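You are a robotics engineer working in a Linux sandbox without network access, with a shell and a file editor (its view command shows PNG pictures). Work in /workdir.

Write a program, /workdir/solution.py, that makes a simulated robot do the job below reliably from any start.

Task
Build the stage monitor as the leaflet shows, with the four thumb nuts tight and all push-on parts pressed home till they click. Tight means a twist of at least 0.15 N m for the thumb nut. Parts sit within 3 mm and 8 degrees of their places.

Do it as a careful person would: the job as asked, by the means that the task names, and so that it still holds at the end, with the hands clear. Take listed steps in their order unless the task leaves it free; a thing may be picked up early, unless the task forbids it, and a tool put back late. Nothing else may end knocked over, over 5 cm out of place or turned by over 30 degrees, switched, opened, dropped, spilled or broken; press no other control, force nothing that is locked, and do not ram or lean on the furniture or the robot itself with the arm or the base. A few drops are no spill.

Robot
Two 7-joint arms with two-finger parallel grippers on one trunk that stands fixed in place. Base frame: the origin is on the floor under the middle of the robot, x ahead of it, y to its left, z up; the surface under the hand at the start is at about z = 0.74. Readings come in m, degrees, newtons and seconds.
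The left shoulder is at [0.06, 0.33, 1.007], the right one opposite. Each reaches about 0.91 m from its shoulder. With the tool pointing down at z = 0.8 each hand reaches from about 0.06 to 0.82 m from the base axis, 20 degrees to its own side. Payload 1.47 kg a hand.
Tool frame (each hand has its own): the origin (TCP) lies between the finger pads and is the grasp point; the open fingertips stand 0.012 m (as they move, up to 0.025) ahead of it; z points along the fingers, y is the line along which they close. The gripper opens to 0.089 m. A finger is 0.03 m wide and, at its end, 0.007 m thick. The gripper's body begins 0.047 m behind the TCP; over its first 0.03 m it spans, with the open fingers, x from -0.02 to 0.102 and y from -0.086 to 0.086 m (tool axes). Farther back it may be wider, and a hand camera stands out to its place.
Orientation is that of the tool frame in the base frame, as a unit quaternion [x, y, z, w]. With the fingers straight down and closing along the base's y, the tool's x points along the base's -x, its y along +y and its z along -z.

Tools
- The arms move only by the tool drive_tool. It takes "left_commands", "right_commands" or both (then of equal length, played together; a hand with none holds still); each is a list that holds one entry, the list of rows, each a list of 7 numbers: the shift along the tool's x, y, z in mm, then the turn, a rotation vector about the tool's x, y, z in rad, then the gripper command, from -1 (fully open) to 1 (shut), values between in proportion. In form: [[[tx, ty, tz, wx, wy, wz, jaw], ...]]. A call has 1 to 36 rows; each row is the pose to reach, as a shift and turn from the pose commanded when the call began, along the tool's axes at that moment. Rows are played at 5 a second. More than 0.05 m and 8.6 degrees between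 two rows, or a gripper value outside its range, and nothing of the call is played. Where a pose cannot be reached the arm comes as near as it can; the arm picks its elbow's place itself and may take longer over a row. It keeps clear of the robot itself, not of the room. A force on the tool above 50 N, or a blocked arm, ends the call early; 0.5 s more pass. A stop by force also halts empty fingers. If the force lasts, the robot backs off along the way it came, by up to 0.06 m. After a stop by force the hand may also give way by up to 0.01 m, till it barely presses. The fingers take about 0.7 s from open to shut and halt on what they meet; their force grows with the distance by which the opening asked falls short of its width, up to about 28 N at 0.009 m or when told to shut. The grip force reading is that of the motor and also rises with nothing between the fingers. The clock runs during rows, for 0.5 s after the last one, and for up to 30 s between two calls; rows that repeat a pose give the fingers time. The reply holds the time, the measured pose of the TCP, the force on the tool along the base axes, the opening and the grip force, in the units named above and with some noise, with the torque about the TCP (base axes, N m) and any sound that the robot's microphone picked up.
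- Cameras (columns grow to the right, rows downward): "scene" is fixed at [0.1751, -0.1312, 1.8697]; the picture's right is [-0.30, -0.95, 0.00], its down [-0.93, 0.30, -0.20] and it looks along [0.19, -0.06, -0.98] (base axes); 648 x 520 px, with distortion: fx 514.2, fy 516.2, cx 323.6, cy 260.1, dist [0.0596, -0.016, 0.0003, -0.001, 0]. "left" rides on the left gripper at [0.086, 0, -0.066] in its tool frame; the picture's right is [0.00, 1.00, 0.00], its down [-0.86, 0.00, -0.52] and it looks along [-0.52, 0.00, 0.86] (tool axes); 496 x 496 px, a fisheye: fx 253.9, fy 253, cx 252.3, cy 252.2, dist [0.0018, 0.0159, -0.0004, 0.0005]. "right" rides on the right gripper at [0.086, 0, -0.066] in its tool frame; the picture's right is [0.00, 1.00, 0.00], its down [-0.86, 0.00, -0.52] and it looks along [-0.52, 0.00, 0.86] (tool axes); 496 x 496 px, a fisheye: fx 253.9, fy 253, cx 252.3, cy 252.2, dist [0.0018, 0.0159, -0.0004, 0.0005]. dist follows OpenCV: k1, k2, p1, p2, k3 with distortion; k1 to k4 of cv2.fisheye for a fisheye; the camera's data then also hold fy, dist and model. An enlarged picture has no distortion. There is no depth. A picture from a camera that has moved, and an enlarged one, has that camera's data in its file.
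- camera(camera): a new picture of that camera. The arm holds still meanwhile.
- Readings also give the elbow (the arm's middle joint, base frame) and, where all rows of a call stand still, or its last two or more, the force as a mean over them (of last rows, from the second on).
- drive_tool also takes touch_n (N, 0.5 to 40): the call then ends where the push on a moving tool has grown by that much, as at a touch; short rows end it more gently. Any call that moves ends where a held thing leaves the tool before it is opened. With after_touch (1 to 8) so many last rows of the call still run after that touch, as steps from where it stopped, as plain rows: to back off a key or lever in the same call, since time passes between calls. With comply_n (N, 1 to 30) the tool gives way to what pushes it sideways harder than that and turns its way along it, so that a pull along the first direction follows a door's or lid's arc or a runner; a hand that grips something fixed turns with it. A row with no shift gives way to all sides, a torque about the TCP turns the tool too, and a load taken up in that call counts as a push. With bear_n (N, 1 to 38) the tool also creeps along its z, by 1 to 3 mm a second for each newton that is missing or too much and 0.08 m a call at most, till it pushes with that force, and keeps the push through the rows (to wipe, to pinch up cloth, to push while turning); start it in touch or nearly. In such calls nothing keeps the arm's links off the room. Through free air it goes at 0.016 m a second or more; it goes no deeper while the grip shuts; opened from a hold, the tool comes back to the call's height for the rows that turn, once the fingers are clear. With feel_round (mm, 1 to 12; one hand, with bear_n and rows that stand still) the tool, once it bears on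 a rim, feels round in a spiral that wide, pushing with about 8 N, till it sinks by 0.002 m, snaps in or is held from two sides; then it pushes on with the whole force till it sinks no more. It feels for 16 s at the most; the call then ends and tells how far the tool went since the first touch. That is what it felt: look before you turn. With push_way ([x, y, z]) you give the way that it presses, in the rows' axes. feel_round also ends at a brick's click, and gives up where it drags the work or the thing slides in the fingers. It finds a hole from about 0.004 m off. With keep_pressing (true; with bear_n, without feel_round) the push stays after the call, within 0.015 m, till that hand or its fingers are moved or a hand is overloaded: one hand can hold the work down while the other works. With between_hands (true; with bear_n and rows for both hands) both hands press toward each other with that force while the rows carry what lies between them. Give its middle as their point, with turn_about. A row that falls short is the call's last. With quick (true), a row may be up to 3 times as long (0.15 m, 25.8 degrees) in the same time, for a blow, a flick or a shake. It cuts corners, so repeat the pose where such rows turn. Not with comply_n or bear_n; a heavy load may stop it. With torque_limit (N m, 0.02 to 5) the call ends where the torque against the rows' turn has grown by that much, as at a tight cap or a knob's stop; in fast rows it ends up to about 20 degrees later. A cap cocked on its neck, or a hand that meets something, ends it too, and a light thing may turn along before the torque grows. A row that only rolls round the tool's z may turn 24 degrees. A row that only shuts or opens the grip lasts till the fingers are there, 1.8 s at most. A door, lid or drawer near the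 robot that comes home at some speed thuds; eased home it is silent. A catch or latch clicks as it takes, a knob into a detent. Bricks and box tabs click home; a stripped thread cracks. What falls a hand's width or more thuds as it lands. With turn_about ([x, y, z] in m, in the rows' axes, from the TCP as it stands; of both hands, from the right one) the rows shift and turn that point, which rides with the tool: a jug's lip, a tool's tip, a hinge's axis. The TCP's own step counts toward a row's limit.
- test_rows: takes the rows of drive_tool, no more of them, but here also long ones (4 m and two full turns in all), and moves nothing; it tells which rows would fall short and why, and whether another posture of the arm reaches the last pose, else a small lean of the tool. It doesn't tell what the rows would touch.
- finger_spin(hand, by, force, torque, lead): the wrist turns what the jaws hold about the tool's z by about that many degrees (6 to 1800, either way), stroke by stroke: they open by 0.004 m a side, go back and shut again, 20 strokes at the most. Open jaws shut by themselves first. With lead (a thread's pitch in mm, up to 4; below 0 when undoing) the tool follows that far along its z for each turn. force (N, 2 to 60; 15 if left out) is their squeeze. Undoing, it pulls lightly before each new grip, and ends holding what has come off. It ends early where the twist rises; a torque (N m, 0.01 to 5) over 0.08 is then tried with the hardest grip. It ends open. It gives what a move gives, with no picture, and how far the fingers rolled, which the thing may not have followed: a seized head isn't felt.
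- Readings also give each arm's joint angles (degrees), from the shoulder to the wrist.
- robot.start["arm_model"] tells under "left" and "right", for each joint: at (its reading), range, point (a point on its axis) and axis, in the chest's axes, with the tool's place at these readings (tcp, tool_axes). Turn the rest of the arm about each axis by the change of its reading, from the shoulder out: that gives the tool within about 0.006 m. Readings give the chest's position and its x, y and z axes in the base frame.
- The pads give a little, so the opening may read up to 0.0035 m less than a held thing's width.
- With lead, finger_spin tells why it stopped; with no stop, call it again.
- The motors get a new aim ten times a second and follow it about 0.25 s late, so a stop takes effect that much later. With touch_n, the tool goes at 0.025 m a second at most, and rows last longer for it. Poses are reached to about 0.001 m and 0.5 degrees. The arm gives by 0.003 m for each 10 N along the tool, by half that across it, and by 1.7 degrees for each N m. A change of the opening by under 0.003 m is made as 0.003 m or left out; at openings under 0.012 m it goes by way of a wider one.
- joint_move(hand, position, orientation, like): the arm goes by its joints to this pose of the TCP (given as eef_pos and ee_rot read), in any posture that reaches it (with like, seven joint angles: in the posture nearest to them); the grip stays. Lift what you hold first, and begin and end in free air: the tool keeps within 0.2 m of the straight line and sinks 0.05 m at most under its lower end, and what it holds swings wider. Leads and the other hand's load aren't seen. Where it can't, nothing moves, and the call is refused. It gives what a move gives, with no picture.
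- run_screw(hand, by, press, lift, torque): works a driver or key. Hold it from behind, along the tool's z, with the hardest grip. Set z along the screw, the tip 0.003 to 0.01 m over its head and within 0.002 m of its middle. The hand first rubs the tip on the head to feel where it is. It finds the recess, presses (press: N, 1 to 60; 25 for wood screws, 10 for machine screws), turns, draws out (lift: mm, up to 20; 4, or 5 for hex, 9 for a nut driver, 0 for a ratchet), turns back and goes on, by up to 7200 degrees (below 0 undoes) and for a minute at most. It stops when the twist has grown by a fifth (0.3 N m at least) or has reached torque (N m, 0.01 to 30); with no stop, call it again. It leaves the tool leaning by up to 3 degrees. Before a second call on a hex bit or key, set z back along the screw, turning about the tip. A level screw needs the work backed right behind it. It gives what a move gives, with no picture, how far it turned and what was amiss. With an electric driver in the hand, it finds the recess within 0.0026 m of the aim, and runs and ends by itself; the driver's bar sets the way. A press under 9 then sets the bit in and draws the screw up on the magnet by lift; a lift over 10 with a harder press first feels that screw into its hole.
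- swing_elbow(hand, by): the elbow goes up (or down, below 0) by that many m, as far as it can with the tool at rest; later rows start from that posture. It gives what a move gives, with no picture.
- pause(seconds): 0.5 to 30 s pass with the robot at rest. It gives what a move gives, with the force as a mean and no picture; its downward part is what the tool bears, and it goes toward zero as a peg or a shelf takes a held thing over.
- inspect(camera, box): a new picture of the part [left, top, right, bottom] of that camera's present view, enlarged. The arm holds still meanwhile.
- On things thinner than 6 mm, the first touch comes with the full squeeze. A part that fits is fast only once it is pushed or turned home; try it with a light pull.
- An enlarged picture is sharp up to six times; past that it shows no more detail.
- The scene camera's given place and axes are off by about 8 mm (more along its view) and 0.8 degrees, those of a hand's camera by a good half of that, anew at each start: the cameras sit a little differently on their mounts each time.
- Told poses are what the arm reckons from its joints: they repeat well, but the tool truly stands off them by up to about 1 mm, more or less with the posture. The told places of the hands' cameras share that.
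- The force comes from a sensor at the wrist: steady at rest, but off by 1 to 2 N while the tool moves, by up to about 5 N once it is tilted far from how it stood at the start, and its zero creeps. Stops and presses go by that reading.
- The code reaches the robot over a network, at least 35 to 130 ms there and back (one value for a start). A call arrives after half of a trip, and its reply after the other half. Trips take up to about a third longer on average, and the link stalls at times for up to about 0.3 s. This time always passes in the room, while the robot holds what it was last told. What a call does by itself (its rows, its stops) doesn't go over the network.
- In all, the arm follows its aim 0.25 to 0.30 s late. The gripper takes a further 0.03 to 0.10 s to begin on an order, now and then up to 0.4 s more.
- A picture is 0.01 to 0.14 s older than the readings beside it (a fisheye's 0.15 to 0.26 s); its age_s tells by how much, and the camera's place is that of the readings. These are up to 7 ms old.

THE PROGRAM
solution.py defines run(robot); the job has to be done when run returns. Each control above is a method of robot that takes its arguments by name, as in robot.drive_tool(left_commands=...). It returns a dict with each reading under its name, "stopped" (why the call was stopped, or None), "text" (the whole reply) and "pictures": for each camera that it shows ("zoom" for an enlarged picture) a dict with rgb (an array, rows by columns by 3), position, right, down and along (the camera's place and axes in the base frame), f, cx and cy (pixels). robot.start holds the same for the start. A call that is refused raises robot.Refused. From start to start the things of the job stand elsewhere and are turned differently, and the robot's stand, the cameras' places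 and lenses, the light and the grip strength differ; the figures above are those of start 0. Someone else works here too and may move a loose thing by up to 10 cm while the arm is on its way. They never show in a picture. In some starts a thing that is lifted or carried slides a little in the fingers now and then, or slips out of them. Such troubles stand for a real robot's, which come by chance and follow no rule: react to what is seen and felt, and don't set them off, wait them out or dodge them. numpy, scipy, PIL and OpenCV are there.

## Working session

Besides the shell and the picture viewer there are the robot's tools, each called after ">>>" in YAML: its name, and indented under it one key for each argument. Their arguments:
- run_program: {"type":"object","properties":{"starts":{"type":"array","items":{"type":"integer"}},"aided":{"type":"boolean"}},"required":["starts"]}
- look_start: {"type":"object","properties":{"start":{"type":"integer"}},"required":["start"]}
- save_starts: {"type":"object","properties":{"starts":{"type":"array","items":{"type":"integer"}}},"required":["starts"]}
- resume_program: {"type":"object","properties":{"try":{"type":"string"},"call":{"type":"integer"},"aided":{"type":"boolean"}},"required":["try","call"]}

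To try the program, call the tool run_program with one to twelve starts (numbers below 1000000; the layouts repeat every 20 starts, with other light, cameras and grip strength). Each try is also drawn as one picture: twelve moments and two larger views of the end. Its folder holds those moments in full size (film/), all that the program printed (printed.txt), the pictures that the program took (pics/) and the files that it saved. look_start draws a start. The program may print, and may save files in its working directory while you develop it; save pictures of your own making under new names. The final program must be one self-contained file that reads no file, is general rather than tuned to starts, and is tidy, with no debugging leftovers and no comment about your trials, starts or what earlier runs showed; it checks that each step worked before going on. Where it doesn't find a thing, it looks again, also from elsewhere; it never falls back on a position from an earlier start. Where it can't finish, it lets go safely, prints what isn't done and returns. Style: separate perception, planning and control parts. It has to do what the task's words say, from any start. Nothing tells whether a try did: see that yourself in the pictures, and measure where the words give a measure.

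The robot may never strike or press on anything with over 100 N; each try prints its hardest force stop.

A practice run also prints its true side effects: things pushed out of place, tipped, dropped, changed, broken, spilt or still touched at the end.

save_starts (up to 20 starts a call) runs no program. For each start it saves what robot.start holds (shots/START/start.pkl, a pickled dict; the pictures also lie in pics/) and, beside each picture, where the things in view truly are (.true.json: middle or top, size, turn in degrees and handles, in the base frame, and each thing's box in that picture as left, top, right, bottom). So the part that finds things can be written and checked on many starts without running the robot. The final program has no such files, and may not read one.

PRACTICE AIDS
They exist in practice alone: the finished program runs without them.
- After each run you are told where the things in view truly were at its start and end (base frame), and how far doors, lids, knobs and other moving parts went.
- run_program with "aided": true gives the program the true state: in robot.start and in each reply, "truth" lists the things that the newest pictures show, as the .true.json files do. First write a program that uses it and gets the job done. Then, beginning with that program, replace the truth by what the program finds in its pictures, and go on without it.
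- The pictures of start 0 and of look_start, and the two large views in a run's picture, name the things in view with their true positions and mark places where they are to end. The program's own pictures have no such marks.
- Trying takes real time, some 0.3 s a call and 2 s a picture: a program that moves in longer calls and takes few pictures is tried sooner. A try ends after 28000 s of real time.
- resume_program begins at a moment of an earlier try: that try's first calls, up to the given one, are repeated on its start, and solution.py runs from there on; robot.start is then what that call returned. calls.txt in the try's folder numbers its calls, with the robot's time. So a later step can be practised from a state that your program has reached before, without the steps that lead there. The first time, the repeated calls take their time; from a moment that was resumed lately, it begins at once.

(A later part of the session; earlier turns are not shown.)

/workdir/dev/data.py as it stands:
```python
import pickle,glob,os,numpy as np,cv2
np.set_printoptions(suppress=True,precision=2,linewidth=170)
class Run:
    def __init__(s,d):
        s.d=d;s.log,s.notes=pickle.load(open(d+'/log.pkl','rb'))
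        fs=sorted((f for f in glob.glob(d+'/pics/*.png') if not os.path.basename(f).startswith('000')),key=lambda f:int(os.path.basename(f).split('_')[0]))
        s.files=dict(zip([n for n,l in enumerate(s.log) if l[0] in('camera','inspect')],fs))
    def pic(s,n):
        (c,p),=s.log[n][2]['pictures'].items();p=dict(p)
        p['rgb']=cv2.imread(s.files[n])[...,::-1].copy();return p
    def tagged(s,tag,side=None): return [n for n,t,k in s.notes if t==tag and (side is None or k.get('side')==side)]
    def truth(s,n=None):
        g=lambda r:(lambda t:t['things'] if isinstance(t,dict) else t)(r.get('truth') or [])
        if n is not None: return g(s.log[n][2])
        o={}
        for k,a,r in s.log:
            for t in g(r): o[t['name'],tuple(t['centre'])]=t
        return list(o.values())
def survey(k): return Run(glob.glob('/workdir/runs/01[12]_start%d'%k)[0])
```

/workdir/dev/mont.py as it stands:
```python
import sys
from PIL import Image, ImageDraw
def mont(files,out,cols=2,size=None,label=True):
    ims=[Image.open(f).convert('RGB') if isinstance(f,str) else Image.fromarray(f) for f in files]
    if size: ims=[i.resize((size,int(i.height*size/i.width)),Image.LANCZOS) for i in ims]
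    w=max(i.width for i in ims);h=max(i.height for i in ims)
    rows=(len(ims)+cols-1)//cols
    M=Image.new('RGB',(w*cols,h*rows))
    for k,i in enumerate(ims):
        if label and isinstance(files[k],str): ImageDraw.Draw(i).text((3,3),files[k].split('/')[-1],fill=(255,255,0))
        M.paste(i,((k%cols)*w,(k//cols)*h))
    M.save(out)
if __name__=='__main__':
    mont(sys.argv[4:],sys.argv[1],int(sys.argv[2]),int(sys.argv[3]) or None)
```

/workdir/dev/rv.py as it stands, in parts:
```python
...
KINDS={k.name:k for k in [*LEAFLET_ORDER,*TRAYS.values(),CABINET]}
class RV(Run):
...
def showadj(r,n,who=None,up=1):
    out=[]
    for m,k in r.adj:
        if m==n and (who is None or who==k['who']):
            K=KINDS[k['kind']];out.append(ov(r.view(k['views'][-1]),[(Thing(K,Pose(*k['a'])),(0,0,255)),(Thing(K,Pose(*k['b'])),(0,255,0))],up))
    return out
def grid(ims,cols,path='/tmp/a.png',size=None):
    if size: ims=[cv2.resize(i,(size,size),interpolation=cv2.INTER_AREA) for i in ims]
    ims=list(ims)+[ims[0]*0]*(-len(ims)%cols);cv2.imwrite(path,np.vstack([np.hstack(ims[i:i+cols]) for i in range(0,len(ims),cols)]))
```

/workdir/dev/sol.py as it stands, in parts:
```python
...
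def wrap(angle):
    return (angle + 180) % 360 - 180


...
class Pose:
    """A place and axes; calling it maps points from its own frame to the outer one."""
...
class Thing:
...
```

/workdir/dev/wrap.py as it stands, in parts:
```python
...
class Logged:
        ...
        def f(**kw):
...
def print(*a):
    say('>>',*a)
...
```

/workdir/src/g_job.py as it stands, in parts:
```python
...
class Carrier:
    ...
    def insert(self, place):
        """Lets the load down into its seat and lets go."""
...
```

```bash
cd /workdir/dev; cat > /tmp/t.py <<'E'
import sys;sys.path.insert(0,'/workdir/dev')
from data import *
r=Run('/workdir/runs/018_start45')
for n in range(234,262):
    k,a,rep=r.log[n];t=[x for x in r.truth(n) if 'nut' in x['name'] and x['centre'][2]>.8]
    print(n,k,[{a:b for a,b in x.items() if a not in('box','size')} for x in t][:1], np.round(rep.get('right_ft_torque',[0]),2))
print(r.log[245][2]['text'][:1500])
E
python3 /tmp/t.py
```

```text
234 joint_move [{'name': 'thumb nut', 'centre': [0.451, -0.23, 0.859], 'yaw': -18.0, 'tilt': 0, 'foot_top_z': [0.853, 0.866]}] [0.01 0.03 0.02]
235 pause [{'name': 'thumb nut', 'centre': [0.451, -0.23, 0.859], 'yaw': -18.0, 'tilt': 0, 'foot_top_z': [0.853, 0.866]}] [0.   0.03 0.02]
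236 camera [{'name': 'thumb nut', 'centre': [0.451, -0.23, 0.859], 'yaw': -18.0, 'tilt': 0, 'foot_top_z': [0.853, 0.866]}] [0]
237 inspect [{'name': 'thumb nut', 'centre': [0.451, -0.23, 0.859], 'yaw': -18.0, 'tilt': 0, 'foot_top_z': [0.853, 0.866]}] [0]
238 drive_tool [{'name': 'thumb nut', 'centre': [0.451, -0.23, 0.859], 'yaw': -18.0, 'tilt': 0, 'foot_top_z': [0.853, 0.866]}] [0.   0.   0.02]
239 drive_tool [{'name': 'thumb nut', 'centre': [0.451, -0.23, 0.859], 'yaw': -18.0, 'tilt': 0, 'foot_top_z': [0.853, 0.866]}] [ 0.   -0.01  0.01]
240 drive_tool [{'name': 'thumb nut', 'centre': [0.451, -0.23, 0.859], 'yaw': -18.0, 'tilt': 0, 'foot_top_z': [0.853, 0.866]}] [-0.01 -0.02  0.01]
241 drive_tool [{'name': 'thumb nut', 'centre': [0.451, -0.23, 0.859], 'yaw': -18.0, 'tilt': 0, 'foot_top_z': [0.853, 0.866]}] [-0.01  0.02  0.01]
242 drive_tool [{'name': 'thumb nut', 'centre': [0.451, -0.23, 0.859], 'yaw': -18.0, 'tilt': 0, 'foot_top_z': [0.853, 0.866]}] [ 0.01 -0.04  0.02]
243 finger_spin [{'name': 'thumb nut', 'centre': [0.451, -0.23, 0.857], 'yaw': 24.0, 'tilt': 0, 'foot_top_z': [0.85, 0.863]}] [-0.03 -0.01  0.02]
244 finger_spin [{'name': 'thumb nut', 'centre': [0.45, -0.23, 0.854], 'yaw': 25.0, 'tilt': 0, 'foot_top_z': [0.848, 0.861]}] [-0.01  0.03  0.02]
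245 finger_spin [{'name': 'thumb nut', 'centre': [0.45, -0.23, 0.854], 'yaw': -28.0, 'tilt': 0, 'foot_top_z': [0.848, 0.861]}] [ 0.01 -0.01  0.03]
246 drive_tool [{'name': 'thumb nut', 'centre': [0.45, -0.23, 0.854], 'yaw': -28.0, 'tilt': 0, 'foot_top_z': [0.848, 0.861]}] [ 0.04 -0.01  0.02]
247 drive_tool [{'name': 'thumb nut', 'centre': [0.45, -0.23, 0.854], 'yaw': -28.0, 'tilt': 0, 'foot_top_z': [0.848, 0.861]}] [0.05 0.01 0.02]
248 drive_tool [{'name': 'thumb nut', 'centre': [0.45, -0.23, 0.854], 'yaw': -28.0, 'tilt': 0, 'foot_top_z': [0.848, 0.861]}] [ 0.01 -0.01  0.01]
249 drive_tool [{'name': 'thumb nut', 'centre': [0.45, -0.23, 0.854], 'yaw': -28.0, 'tilt': 0, 'foot_top_z': [0.848, 0.861]}] [ 0.01 -0.04  0.03]
250 drive_tool [{'name': 'thumb nut', 'centre': [0.45, -0.23, 0.854], 'yaw': -28.0, 'tilt': 0, 'foot_top_z': [0.848, 0.861]}] [-0.02 -0.01  0.02]
251 drive_tool [{'name': 'thumb nut', 'centre': [0.45, -0.23, 0.854], 'yaw': -28.0, 'tilt': 0, 'foot_top_z': [0.848, 0.861]}] [ 0.03 -0.01  0.02]
252 finger_spin [{'name': 'thumb nut', 'centre': [0.45, -0.23, 0.854], 'yaw': -29.0, 'tilt': 0, 'foot_top_z': [0.848, 0.861]}] [ 0.01 -0.06  0.01]
253 drive_tool [{'name': 'thumb nut', 'centre': [0.45, -0.23, 0.854], 'yaw': -29.0, 'tilt': 0, 'foot_top_z': [0.848, 0.861]}] [ 0.03 -0.04  0.01]
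254 drive_tool [{'name': 'thumb nut', 'centre': [0.45, -0.23, 0.854], 'yaw': -29.0, 'tilt': 0, 'foot_top_z': [0.848, 0.861]}] [ 0.04 -0.02  0.01]
255 drive_tool [{'name': 'thumb nut', 'centre': [0.45, -0.23, 0.854], 'yaw': -29.0, 'tilt': 0, 'foot_top_z': [0.848, 0.861]}] [ 0.03 -0.05  0.02]
256 drive_tool [{'name': 'thumb nut', 'centre': [0.45, -0.23, 0.854], 'yaw': -29.0, 'tilt': 0, 'foot_top_z': [0.848, 0.861]}] [ 0.03 -0.03  0.02]
257 pause [{'name': 'thumb nut', 'centre': [0.45, -0.23, 0.854], 'yaw': -29.0, 'tilt': 0, 'foot_top_z': [0.848, 0.861]}] [ 0.   -0.03  0.02]
258 camera [{'name': 'thumb nut', 'centre': [0.45, -0.23, 0.854], 'yaw': -29.0, 'tilt': 0, 'foot_top_z': [0.848, 0.861]}] [0]
259 inspect [{'name': 'thumb nut', 'centre': [0.45, -0.23, 0.854], 'yaw': -29.0, 'tilt': 0, 'foot_top_z': [0.848, 0.861]}] [0]
260 drive_tool [{'name': 'thumb nut', 'centre': [0.45, -0.23, 0.854], 'yaw': -29.0, 'tilt': 0, 'foot_top_z': [0.848, 0.861]}] [ 0.01 -0.03  0.02]
261 joint_move [{'name': 'thumb nut', 'centre': [0.45, -0.23, 0.854], 'yaw': -29.0, 'tilt': 0, 'foot_top_z': [0.848, 0.861]}] [ 0.04 -0.09  0.  ]
t: 537.8
left_eef_pos: [0.2999, 0.1812, 1.0501]
left_ee_rot: [0.001, 1.0, 0.0, -0.001]
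left_contact_force: [0.5, -0.1, -0.2]
left_mean force: [0.27, 0.1, -0.31]
left_ft_torque: [0.04, 0.07, 0.01]
left_finger_gap: 0.0318
left_finger_force: 0.0
left_joint angles: [33.3, -39.0, -1.1, 137.0, -0.6, 82.1, -147.6]
left_elbow: [-0.0591, 0.4098, 1.268]
right_eef_pos: [0.4507, -0.2294, 0.8796]
right_ee_rot: [0.999, 0.032, 0.005, 0.004]
right_contact_force: [0.0, -0.1, -0.4]
right_mean force: [-0.04, -0.09, -0.49]
right_ft_torque: [0.01, -0.01, 0.03]
right_finger_gap: 0.0315
right_finger_force: 0.0
right_joint angles: [6.6, -5.8, 8.0, 138.9, 0.3, 46.4, 10.7]
right_elbow: [0.0811, -0.32, 1.3041]
chest position: [0.0002, 0.0001, 1.0071]
chest axes: [[1.0, 0.0, 0.0], [0.0, 1.0, 0.0], [0.0, 0.0, 1.0]]
fingers rolled: 74.0
strokes: 2
stopped: the twist at the wrist rose to the torque asked for
```

```bash
cd /workdir/dev; cat > /tmp/t.py <<'E'
import sys;sys.path.insert(0,'/workdir/dev')
from rv import *
r=RV('018_start50');ims=showadj(r,135,'sight_load');grid(ims,4,size=480)
for d in sorted(glob.glob('/workdir/runs/018_start*')):
    r=RV(d);out=[]
    sp=[n for n,l in enumerate(r.log) if l[0]=='finger_spin']
    for n in sp:
        if r.log[n][2]['stopped'] and r.log[n-1][0]!='finger_spin':
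            p=np.array(r.log[n][2]['right_eef_pos']);f=lambda m:min((x for x in r.truth(m) if 'nut' in x['name']),key=lambda x:np.linalg.norm(x['centre']-p))['yaw']
            out.append(wrap(f(n)-f(n-1)))
    print(d[-2:],out)
E
python3 /tmp/t.py; cd ..; for k in 41 45 46 47 50; do grep -h sight_load runs/018_start$k/log.txt | awk '{$1="";$2="";print}' | sed -E 's/ at .*\] t/ t/' | tr '\n' ';' | sed 's/;/\n/g' | awk '{ if ($0 ~ /s0\.[0-6]/) print }' | cut -c1-90; echo; done
```

```text
40 []
41 [0.0, -9.0, -1.0, -3.0]
42 []
45 [-1.0, -9.0, 0.0, -6.0]
46 [-6.0, -3.0, 0.0, -5.0]
47 [-3.0, -6.0, -3.0, 0.0]
49 []
50 [-1.0, -2.0, 0.0, -3.0]
52 []
53 []
54 []
58 []
  guard bar [713] s0.62 [-0.0 0.2 0.0] [-0.0 -0.8 -0.2] t1
  level knob [874] s0.55 [0.0 0.1 0.1] [-0.0 0.3 -0.0] t0

  port tube [140] s0.68 [-0.9 -0.1 -0.0] [0.0 0.2 0.4] t1

  gasket [236] s0.67 [0.3 -0.1 0.3] [0.6 0.5 -0.0] t1
  level knob [671] s0.59 [0.1 -0.1 0.1] [-0.0 0.6 -0.0] t1

  gasket [284] s0.48 [-0.1 0.2 -0.2] [-0.1 0.3 -1.0] t0
  gasket [284] s0.54 [-0.8 0.9 -0.2] [0.2 0.9 -2.2] t1
  gasket [284] s0.50 [-0.7 0.7 -0.6] [-0.3 1.8 -2.0] t2
  gasket [284] s0.44 [-0.5 0.3 -0.8] [-1.8 2.0 -1.8] t3
  guard bar [744] s0.56 [0.8 -0.0 0.1] [-0.9 -0.2 -0.2] t43
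  bumper [913] s0.62 [-0.1 0.2 -0.0] [-0.0 -0.1 0.0] t0

  port tube [135] s0.43 [0.0 -0.2 -0.1] [0.2 0.8 -0.1] t1
  port tube [135] s0.65 [-1.3 -0.2 -0.3] [0.1 2.9 0.0] t3
  port tube [135] s0.51 [-0.1 0.2 0.1] [1.1 2.7 -0.2] t3
  level knob [734] s0.59 [0.2 -0.0 0.1] [0.0 0.4 0.0] t0
```

View /tmp/a.png

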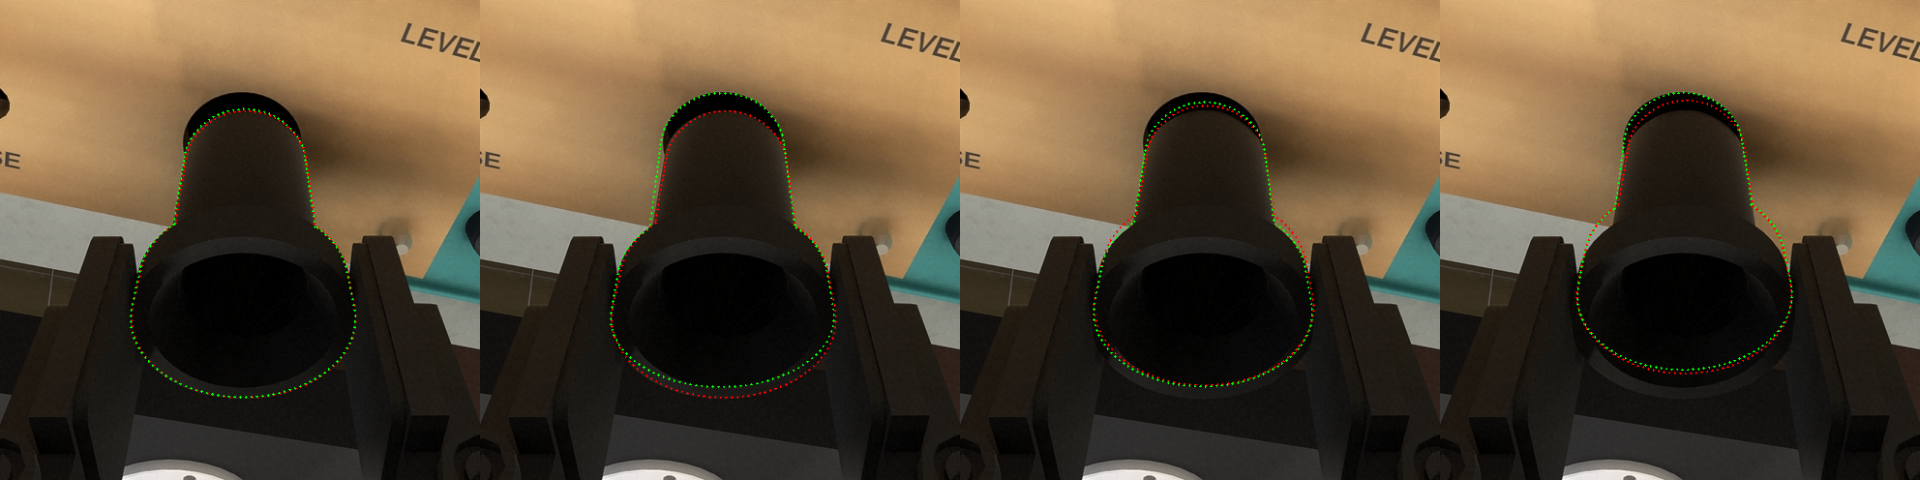

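```bash
cd /workdir/dev; grep -h "study guard bar" ../runs/01[78]_*/log.txt | sed -E 's/\[[0-9, ]+,[0-9, ]+\]//' | cut -c1-140 | head -40; grep -h "study" ../runs/01[78]_*/log.txt | sed -E 's/.*-> //' | awk '{s=$(NF-1); sub("s","",s); b=int(s*10); k=$1; h[k" "b]++} END{for(x in h) print x, h[x]}' | sort | tr '\n' ';'
```

```text
# study guard bar [508 240 751] t106 s0.57  -> guard bar [507 238 752] t112 s0.65 25.8s
# study guard bar [507 237 751] t107 s0.55  -> guard bar [507 237 751] t114 s0.56 23.0s
# study guard bar [529 8 751] t92 s0.54  -> guard bar [529 8 754] t87 s0.55 22.8s
# study guard bar [692 19 751] t111 s0.36  -> guard bar [682 -7 765] t4 s0.30 24.8s
# study guard bar [802 -449 746] t94 s0.55  -> guard bar [788 -434 769] t0 s0.43 23.0s
# study guard bar [778 -435 757] t131 s0.36  -> guard bar [786 -423 775] t0 s0.46 23.6s
# study guard bar [572 -69 751] t94 s0.58  -> guard bar [570 -62 768] t85 s0.73 22.2s
# study guard bar [577 296 751] t71 s0.36  -> guard bar [588 296 777] t3 s0.34 25.6s
# study guard bar [486 -128 746] t94 s0.42  -> guard bar [480 -114 773] t39 s0.82 25.1s
# study guard bar [476 -98 751] t94 s0.51  -> guard bar [480 -115 774] t37 s0.77 23.8s
# study guard bar [483 -104 756] t71 s0.43  -> guard bar [479 -117 772] t28 s0.64 22.8s
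# study guard bar [484 -104 756] t70 s0.42  -> guard bar [480 -117 772] t28 s0.59 23.6s
# study guard bar [540 -64 751] t95 s0.36  -> guard bar [514 -58 772] t1 s0.75 26.6s
# study guard bar [721 -407 757] t129 s0.40  -> guard bar [733 -416 762] t1 s0.48 25.1s
bumper 0 11;bumper 1 28;bumper 10 7;bumper 2 34;bumper 3 22;bumper 6 1;bumper 8 1;bumper 9 2;fuse 2 3;fuse 3 1;fuse 7 3;fuse 8 81;fuse 9 34;gasket 0 1;gasket 2 3;gasket 3 3;gasket 7 5;gasket 8 10;guard 3 2;guard 4 3;guard 5 3;guard 6 2;guard 7 3;guard 8 1;horn 7 1;horn 8 3;level 1 1;level 2 1;level 3 6;level 4 5;level 5 4;level 6 2;port 2 5;port 5 3;port 7 1;port 8 4;port 9 4;thumb 0 1;thumb 1 1;thumb 2 7;thumb 3 15;thumb 4 17;thumb 5 5;thumb 6 2;thumb 7 2;thumb 8 1;thumb 9 5;tweeter 0 3;tweeter 1 6;tweeter 10 2;tweeter 2 15;tweeter 3 8;tweeter 4 2;
```

```bash
cd /workdir/dev; cat > /tmp/t.py <<'E'
import sys;sys.path.insert(0,'/workdir/dev')
from rv import *
for d in sorted(glob.glob('/workdir/runs/01[78]_start*')):
    r=RV(d)
    for n,t,k in r.notes:
        if t=='study' and k['support']>.48:
            th=Thing(KINDS[k['kind']],Pose(*k['b']),k['support']);tr=[x for v in k['views'] for x in r.truth(v)]
            x=min(tr,key=lambda x:np.linalg.norm(x['centre']-th.middle)) if tr else None
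            dd=np.linalg.norm(x['centre']-th.middle)*1e3 if x else 999
            if k['support']<.75 or dd>4 or k['kind'].split()[-1] not in x['name']: print(d[-11:],n,k['kind'],'s%.2f t%.0f'%(th.support,th.tilt),np.round(th.middle*1e3),'|',x and (x['name'],x['tilt']),'%.0f'%dd)
E
python3 /tmp/t.py
```

```text
017_start20 345 fuse s0.91 t91 [ 484. -613.  754.] | ('port tube', 84) 62
017_start20 392 fuse s0.91 t91 [ 484. -614.  755.] | ('port tube', 84) 61
017_start20 439 fuse s0.90 t88 [ 486. -614.  755.] | ('port tube', 84) 59
017_start20 486 fuse s0.82 t85 [ 486. -615.  754.] | ('port tube', 84) 60
017_start20 534 fuse s0.84 t87 [ 481. -617.  756.] | ('port tube', 84) 65
017_start20 581 fuse s0.85 t89 [ 489. -617.  755.] | ('port tube', 84) 57
017_start20 628 fuse s0.88 t87 [ 490. -617.  756.] | ('port tube', 84) 56
017_start20 675 fuse s0.88 t87 [ 492. -617.  754.] | ('port tube', 84) 54
017_start20 722 fuse s0.87 t89 [ 501. -617.  754.] | ('port tube', 84) 46
017_start20 770 fuse s0.84 t91 [ 502. -617.  755.] | ('port tube', 84) 44
017_start20 817 fuse s0.81 t86 [ 496. -618.  755.] | ('port tube', 84) 50
017_start20 864 fuse s0.85 t85 [ 503. -617.  755.] | ('port tube', 84) 43
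017_start20 911 fuse s0.84 t84 [ 502. -617.  755.] | ('port tube', 84) 44
017_start20 958 fuse s0.88 t85 [ 500. -619.  755.] | ('port tube', 84) 46
017_start20 1006 fuse s0.87 t85 [ 498. -619.  755.] | ('port tube', 84) 48
017_start20 1053 fuse s0.97 t88 [ 490. -613.  755.] | ('port tube', 84) 56
017_start20 1100 fuse s0.92 t90 [ 494. -624.  755.] | ('port tube', 84) 53
017_start20 1147 fuse s0.91 t87 [ 487. -610.  756.] | ('port tube', 84) 59
017_start20 1194 fuse s0.89 t88 [ 497. -626.  755.] | ('port tube', 84) 51
017_start20 1239 fuse s0.87 t89 [ 497. -628.  755.] | ('port tube', 84) 51
017_start20 1284 fuse s0.90 t94 [ 497. -628.  755.] | ('port tube', 84) 51
017_start20 1328 fuse s0.86 t94 [ 497. -628.  755.] | ('port tube', 84) 52
017_start20 1373 fuse s0.88 t90 [ 497. -628.  755.] | ('port tube', 84) 52
017_start20 1417 fuse s0.87 t89 [ 497. -628.  755.] | ('port tube', 84) 52
017_start20 1463 fuse s0.84 t95 [ 497. -628.  755.] | ('port tube', 84) 52
017_start20 1507 fuse s0.88 t89 [ 497. -628.  755.] | ('port tube', 84) 52
017_start20 1554 fuse s0.82 t90 [ 497. -628.  755.] | ('port tube', 84) 52
017_start20 1598 fuse s0.87 t94 [ 497. -628.  755.] | ('port tube', 84) 52
017_start20 1642 fuse s0.86 t90 [ 497. -627.  755.] | ('port tube', 84) 52
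017_start20 1686 fuse s0.87 t89 [ 497. -628.  755.] | ('port tube', 84) 52
017_start20 1748 fuse s0.81 t95 [ 497. -626.  756.] | ('port tube', 84) 53
017_start20 1791 fuse s0.87 t91 [ 495. -607.  754.] | ('port tube', 84) 56
017_start20 1835 fuse s0.93 t86 [ 493. -572.  755.] | ('thumb nut', 0) 25
017_start20 1893 fuse s0.92 t90 [ 494. -572.  755.] | ('thumb nut', 0) 26
017_start21 352 fuse s0.91 t88 [ 490. -484.  754.] | ('thumb nut', 0) 55
017_start21 411 fuse s0.88 t91 [ 489. -484.  754.] | ('thumb nut', 0) 55
017_start21 470 fuse s0.91 t89 [ 490. -486.  755.] | ('rubber bumper', 0) 54
017_start21 529 fuse s0.85 t91 [ 490. -487.  755.] | ('rubber bumper', 0) 54
017_start21 588 fuse s0.89 t87 [ 489. -483.  755.] | ('thumb nut', 0) 54
017_start21 647 fuse s0.88 t87 [ 489. -484.  755.] | ('rubber bumper', 0) 55
017_start21 706 fuse s0.89 t87 [ 488. -483.  755.] | ('rubber bumper', 0) 53
017_start21 765 fuse s0.89 t91 [ 488. -483.  754.] | ('rubber bumper', 0) 54
017_start21 824 fuse s0.90 t89 [ 489. -484.  755.] | ('thumb nut', 0) 54
017_start22 100 guard bar s0.65 t112 [507. 238. 752.] | ('guard bar', 110) 1
017_start22 158 fuse s0.83 t86 [ 646. -489.  749.] | ('dome tweeter', 0) 118
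017_start22 393 fuse s0.82 t90 [ 648. -489.  749.] | ('port tube', 0) 159
017_start22 446 fuse s0.82 t90 [ 647. -490.  750.] | ('port tube', 0) 158
017_start22 499 fuse s0.79 t90 [ 646. -491.  749.] | ('port tube', 0) 156
017_start22 551 fuse s0.81 t89 [ 645. -491.  749.] | ('port tube', 0) 156
017_start22 604 fuse s0.82 t85 [ 650. -490.  749.] | ('port tube', 0) 160
017_start29 315 fuse s0.80 t85 [ 460. -550.  754.] | ('rubber bumper', 0) 37
017_start30 116 fuse s0.78 t105 [ 630. -540.  758.] | ('port tube', 0) 49
017_start30 361 fuse s0.95 t30 [ 640. -540.  756.] | ('port tube', 0) 82
017_start32 63 fuse s0.85 t98 [ 402. -630.  756.] | ('thumb nut', 0) 66
017_start32 326 fuse s0.90 t87 [ 408. -621.  754.] | ('thumb nut', 0) 62
017_start32 370 fuse s0.90 t85 [ 318. -610.  755.] | ('thumb nut', 0) 62
017_start32 425 fuse s0.90 t85 [ 318. -611.  755.] | ('thumb nut', 0) 61
017_start32 480 fuse s0.83 t89 [ 318. -611.  754.] | ('thumb nut', 0) 60
017_start32 535 fuse s0.88 t87 [ 318. -611.  755.] | ('thumb nut', 0) 60
017_start32 590 fuse s0.88 t84 [ 317. -611.  754.] | ('thumb nut', 0) 60
017_start32 645 fuse s0.89 t88 [ 319. -609.  754.] | ('thumb nut', 0) 62
017_start32 700 fuse s0.88 t87 [ 318. -610.  755.] | ('thumb nut', 0) 61
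017_start32 755 fuse s0.88 t88 [ 316. -614.  754.] | ('thumb nut', 0) 58
017_start33 319 fuse s0.84 t89 [ 335. -693.  754.] | ('rubber bumper', 0) 54
017_start33 377 fuse s0.84 t89 [ 335. -693.  754.] | ('rubber bumper', 0) 55
017_start33 435 fuse s0.83 t90 [ 335. -694.  754.] | ('rubber bumper', 0) 55
017_start33 493 fuse s0.86 t90 [ 334. -694.  754.] | ('thumb nut', 0) 55
017_start33 551 fuse s0.87 t88 [ 334. -695.  754.] | ('thumb nut', 0) 55
017_start33 609 fuse s0.87 t90 [ 334. -695.  754.] | ('thumb nut', 0) 54
017_start38 315 fuse s0.90 t88 [ 475. -672.  755.] | ('thumb nut', 0) 38
017_start38 358 fuse s0.91 t89 [ 475. -672.  755.] | ('thumb nut', 0) 38
017_start38 401 fuse s0.90 t88 [ 475. -672.  756.] | ('thumb nut', 0) 38
017_start38 446 fuse s0.90 t88 [ 474. -672.  754.] | ('thumb nut', 0) 38
017_start38 490 fuse s0.91 t88 [ 474. -672.  756.] | ('thumb nut', 0) 38
017_start38 535 fuse s0.81 t89 [ 474. -672.  755.] | ('thumb nut', 0) 38
017_start38 577 fuse s0.89 t87 [ 474. -672.  756.] | ('thumb nut', 0) 37
017_start38 622 fuse s0.92 t87 [ 474. -672.  756.] | ('thumb nut', 0) 38
017_start38 666 fuse s0.88 t89 [ 474. -672.  754.] | ('thumb nut', 0) 37
017_start38 711 fuse s0.89 t89 [ 474. -672.  755.] | ('thumb nut', 0) 37
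017_start38 755 fuse s0.88 t87 [ 474. -672.  755.] | ('thumb nut', 0) 38
017_start38 798 fuse s0.83 t90 [ 473. -672.  755.] | ('thumb nut', 0) 37
017_start38 843 fuse s0.90 t87 [ 474. -672.  755.] | ('thumb nut', 0) 37
017_start38 887 fuse s0.89 t86 [ 474. -671.  756.] | ('thumb nut', 0) 37
017_start38 933 fuse s0.88 t89 [ 473. -672.  755.] | ('thumb nut', 0) 36
017_start38 979 fuse s0.86 t92 [ 472. -672.  755.] | ('thumb nut', 0) 37
017_start38 1022 fuse s0.87 t92 [ 472. -672.  755.] | ('thumb nut', 0) 37
017_start38 1068 fuse s0.86 t91 [ 473. -672.  755.] | ('thumb nut', 0) 37
017_start38 1112 fuse s0.87 t93 [ 472. -672.  756.] | ('thumb nut', 0) 37
017_start38 1157 fuse s0.89 t91 [ 473. -672.  755.] | ('thumb nut', 0) 37
017_start38 1202 fuse s0.87 t94 [ 472. -672.  756.] | ('thumb nut', 0) 37
017_start38 1248 fuse s0.85 t91 [ 473. -673.  755.] | ('thumb nut', 0) 38
017_start38 1293 fuse s0.88 t89 [ 473. -673.  755.] | ('thumb nut', 0) 37
017_start38 1338 fuse s0.84 t87 [ 473. -672.  756.] | ('thumb nut', 0) 38
017_start38 1384 fuse s0.87 t89 [ 473. -673.  755.] | ('thumb nut', 0) 38
017_start38 1429 fuse s0.87 t89 [ 473. -673.  755.] | ('thumb nut', 0) 37
017_start38 1474 fuse s0.85 t89 [ 472. -673.  755.] | ('thumb nut', 0) 37
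017_start38 1519 fuse s0.88 t89 [ 472. -673.  755.] | ('thumb nut', 0) 37
017_start38 1564 fuse s0.86 t90 [ 472. -672.  755.] | ('thumb nut', 0) 37
017_start38 1611 fuse s0.86 t87 [ 472. -673.  755.] | ('thumb nut', 0) 37
017_start38 1657 fuse s0.90 t89 [ 472. -672.  756.] | ('thumb nut', 0) 38
017_start38 1701 fuse s0.90 t89 [ 472. -670.  755.] | ('thumb nut', 0) 35
017_start38 1745 fuse s0.90 t90 [ 472. -670.  755.] | ('thumb nut', 0) 35
017_start38 1791 fuse s0.90 t89 [ 472. -670.  756.] | ('thumb nut', 0) 35
017_start38 1836 fuse s0.90 t94 [ 472. -671.  755.] | ('thumb nut', 0) 36
017_start38 1882 fuse s0.92 t89 [ 472. -670.  755.] | ('thumb nut', 0) 35
017_start38 1925 fuse s0.90 t89 [ 472. -671.  756.] | ('thumb nut', 0) 36
017_start38 1971 fuse s0.90 t92 [ 472. -668.  756.] | ('thumb nut', 0) 34
017_start38 2016 fuse s0.90 t92 [ 472. -668.  756.] | ('thumb nut', 0) 34
017_start38 2061 fuse s0.91 t92 [ 472. -668.  755.] | ('thumb nut', 0) 34
017_start38 2107 fuse s0.93 t92 [ 472. -668.  755.] | ('thumb nut', 0) 34
017_start38 2153 fuse s0.89 t93 [ 472. -668.  756.] | ('thumb nut', 0) 34
017_start38 2199 fuse s0.88 t91 [ 472. -668.  755.] | ('thumb nut', 0) 33
017_start38 2245 fuse s0.88 t90 [ 472. -671.  755.] | ('thumb nut', 0) 36
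018_start41 66 port tube s0.54 t0 [ 637. -600.  775.] | ('port tube', 0) 1
018_start41 220 port tube s0.55 t0 [ 637. -600.  775.] | ('port tube', 0) 1
018_start41 311 port tube s0.57 t0 [ 638. -600.  775.] | ('port tube', 0) 1
018_start41 821 fuse s0.82 t87 [ 584. -467.  754.] | ('rubber bumper', 0) 142
018_start42 95 guard bar s0.56 t114 [507. 237. 751.] | ('guard bar', 110) 1
018_start42 152 fuse s0.85 t90 [ 644. -490.  750.] | ('dome tweeter', 0) 117
018_start46 98 guard bar s0.55 t87 [529.   8. 754.] | ('guard bar', 94) 3
018_start47 728 guard bar s0.73 t85 [570. -62. 768.] | ('guard bar', 94) 3
018_start49 426 gasket s0.72 t0 [ 462. -450.  743.] | ('woofer gasket', 0) 1
018_start49 450 fuse s0.87 t89 [ 494. -701.  755.] | ('thumb nut', 0) 32
018_start49 512 thumb nut s0.93 t103 [ 543. -491.  850.] | ('port tube', 0) 30
018_start49 630 level knob s0.68 t103 [ 310. -403.  758.] | ('woofer gasket', 0) 160
018_start49 668 bumper s0.67 t159 [ 681. -630.  771.] | ('dome tweeter', 0) 8
018_start50 118 fuse s0.77 t104 [ 629. -539.  758.] | ('port tube', 0) 47
018_start52 61 fuse s0.80 t96 [ 403. -629.  756.] | ('thumb nut', 0) 66
018_start53 418 thumb nut s0.70 t84 [631. -22. 749.] | ('yellow-cone woofer', 0) 109
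018_start53 611 guard bar s0.64 t28 [ 479. -117.  772.] | ('guard bar', 39) 4
018_start53 623 guard bar s0.59 t28 [ 480. -117.  772.] | ('guard bar', 39) 4
018_start53 669 thumb nut s0.86 t60 [693. 109. 769.] | ('yellow-cone woofer', 0) 157
018_start53 1094 thumb nut s0.48 t82 [ 553. -556.  756.] | ('dome tweeter', 0) 73
018_start53 1390 thumb nut s0.54 t86 [ 215. -600.  750.] | ('rubber bumper', 0) 109
018_start53 1522 thumb nut s0.49 t85 [ 216. -449.  766.] | ('rubber bumper', 0) 197
018_start53 1547 thumb nut s0.57 t84 [ 375. -289.  849.] | ('woofer gasket', 123) 92
018_start58 219 guard bar s0.75 t1 [514. -58. 772.] | ('guard bar', 0) 1
018_start58 454 thumb nut s0.79 t58 [727.  47. 756.] | ('yellow-cone woofer', 0) 172
018_start58 466 thumb nut s0.54 t96 [277. -17. 749.] | ('guard bar', 23) 240
018_start58 490 level knob s0.51 t87 [264. -18. 773.] | ('guard bar', 23) 252
018_start58 538 level knob s0.48 t77 [467. -48. 770.] | ('guard bar', 0) 49
018_start58 659 guard bar s0.48 t1 [ 733. -416.  762.] | ('port tube', 0) 182
018_start58 715 level knob s0.64 t99 [440. -24. 762.] | ('guard bar', 23) 76
018_start58 763 thumb nut s0.57 t77 [565. -39. 758.] | ('guard bar', 0) 55
018_start58 813 level knob s0.51 t91 [678.  35. 754.] | ('yellow-cone woofer', 0) 131
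018_start58 825 level knob s0.52 t93 [678.  36. 755.] | ('yellow-cone woofer', 0) 131
018_start58 903 level knob s0.48 t98 [265. 218. 771.] | ('yellow-cone woofer', 0) 324
018_start58 915 level knob s0.52 t100 [264.  40. 773.] | ('guard bar', 23) 259
018_start58 1031 thumb nut s0.60 t111 [715.  55. 756.] | ('yellow-cone woofer', 0) 159
018_start58 1055 level knob s0.49 t99 [610. 152. 762.] | ('yellow-cone woofer', 0) 79
018_start58 1546 thumb nut s0.60 t84 [ 268. -446.  763.] | ('port tube', 0) 190
018_start58 1905 thumb nut s0.59 t95 [ 266. -103.  763.] | ('guard bar', 0) 253
018_start58 2449 fuse s0.87 t90 [ 511. -776.  754.] | ('thumb nut', 0) 37
```

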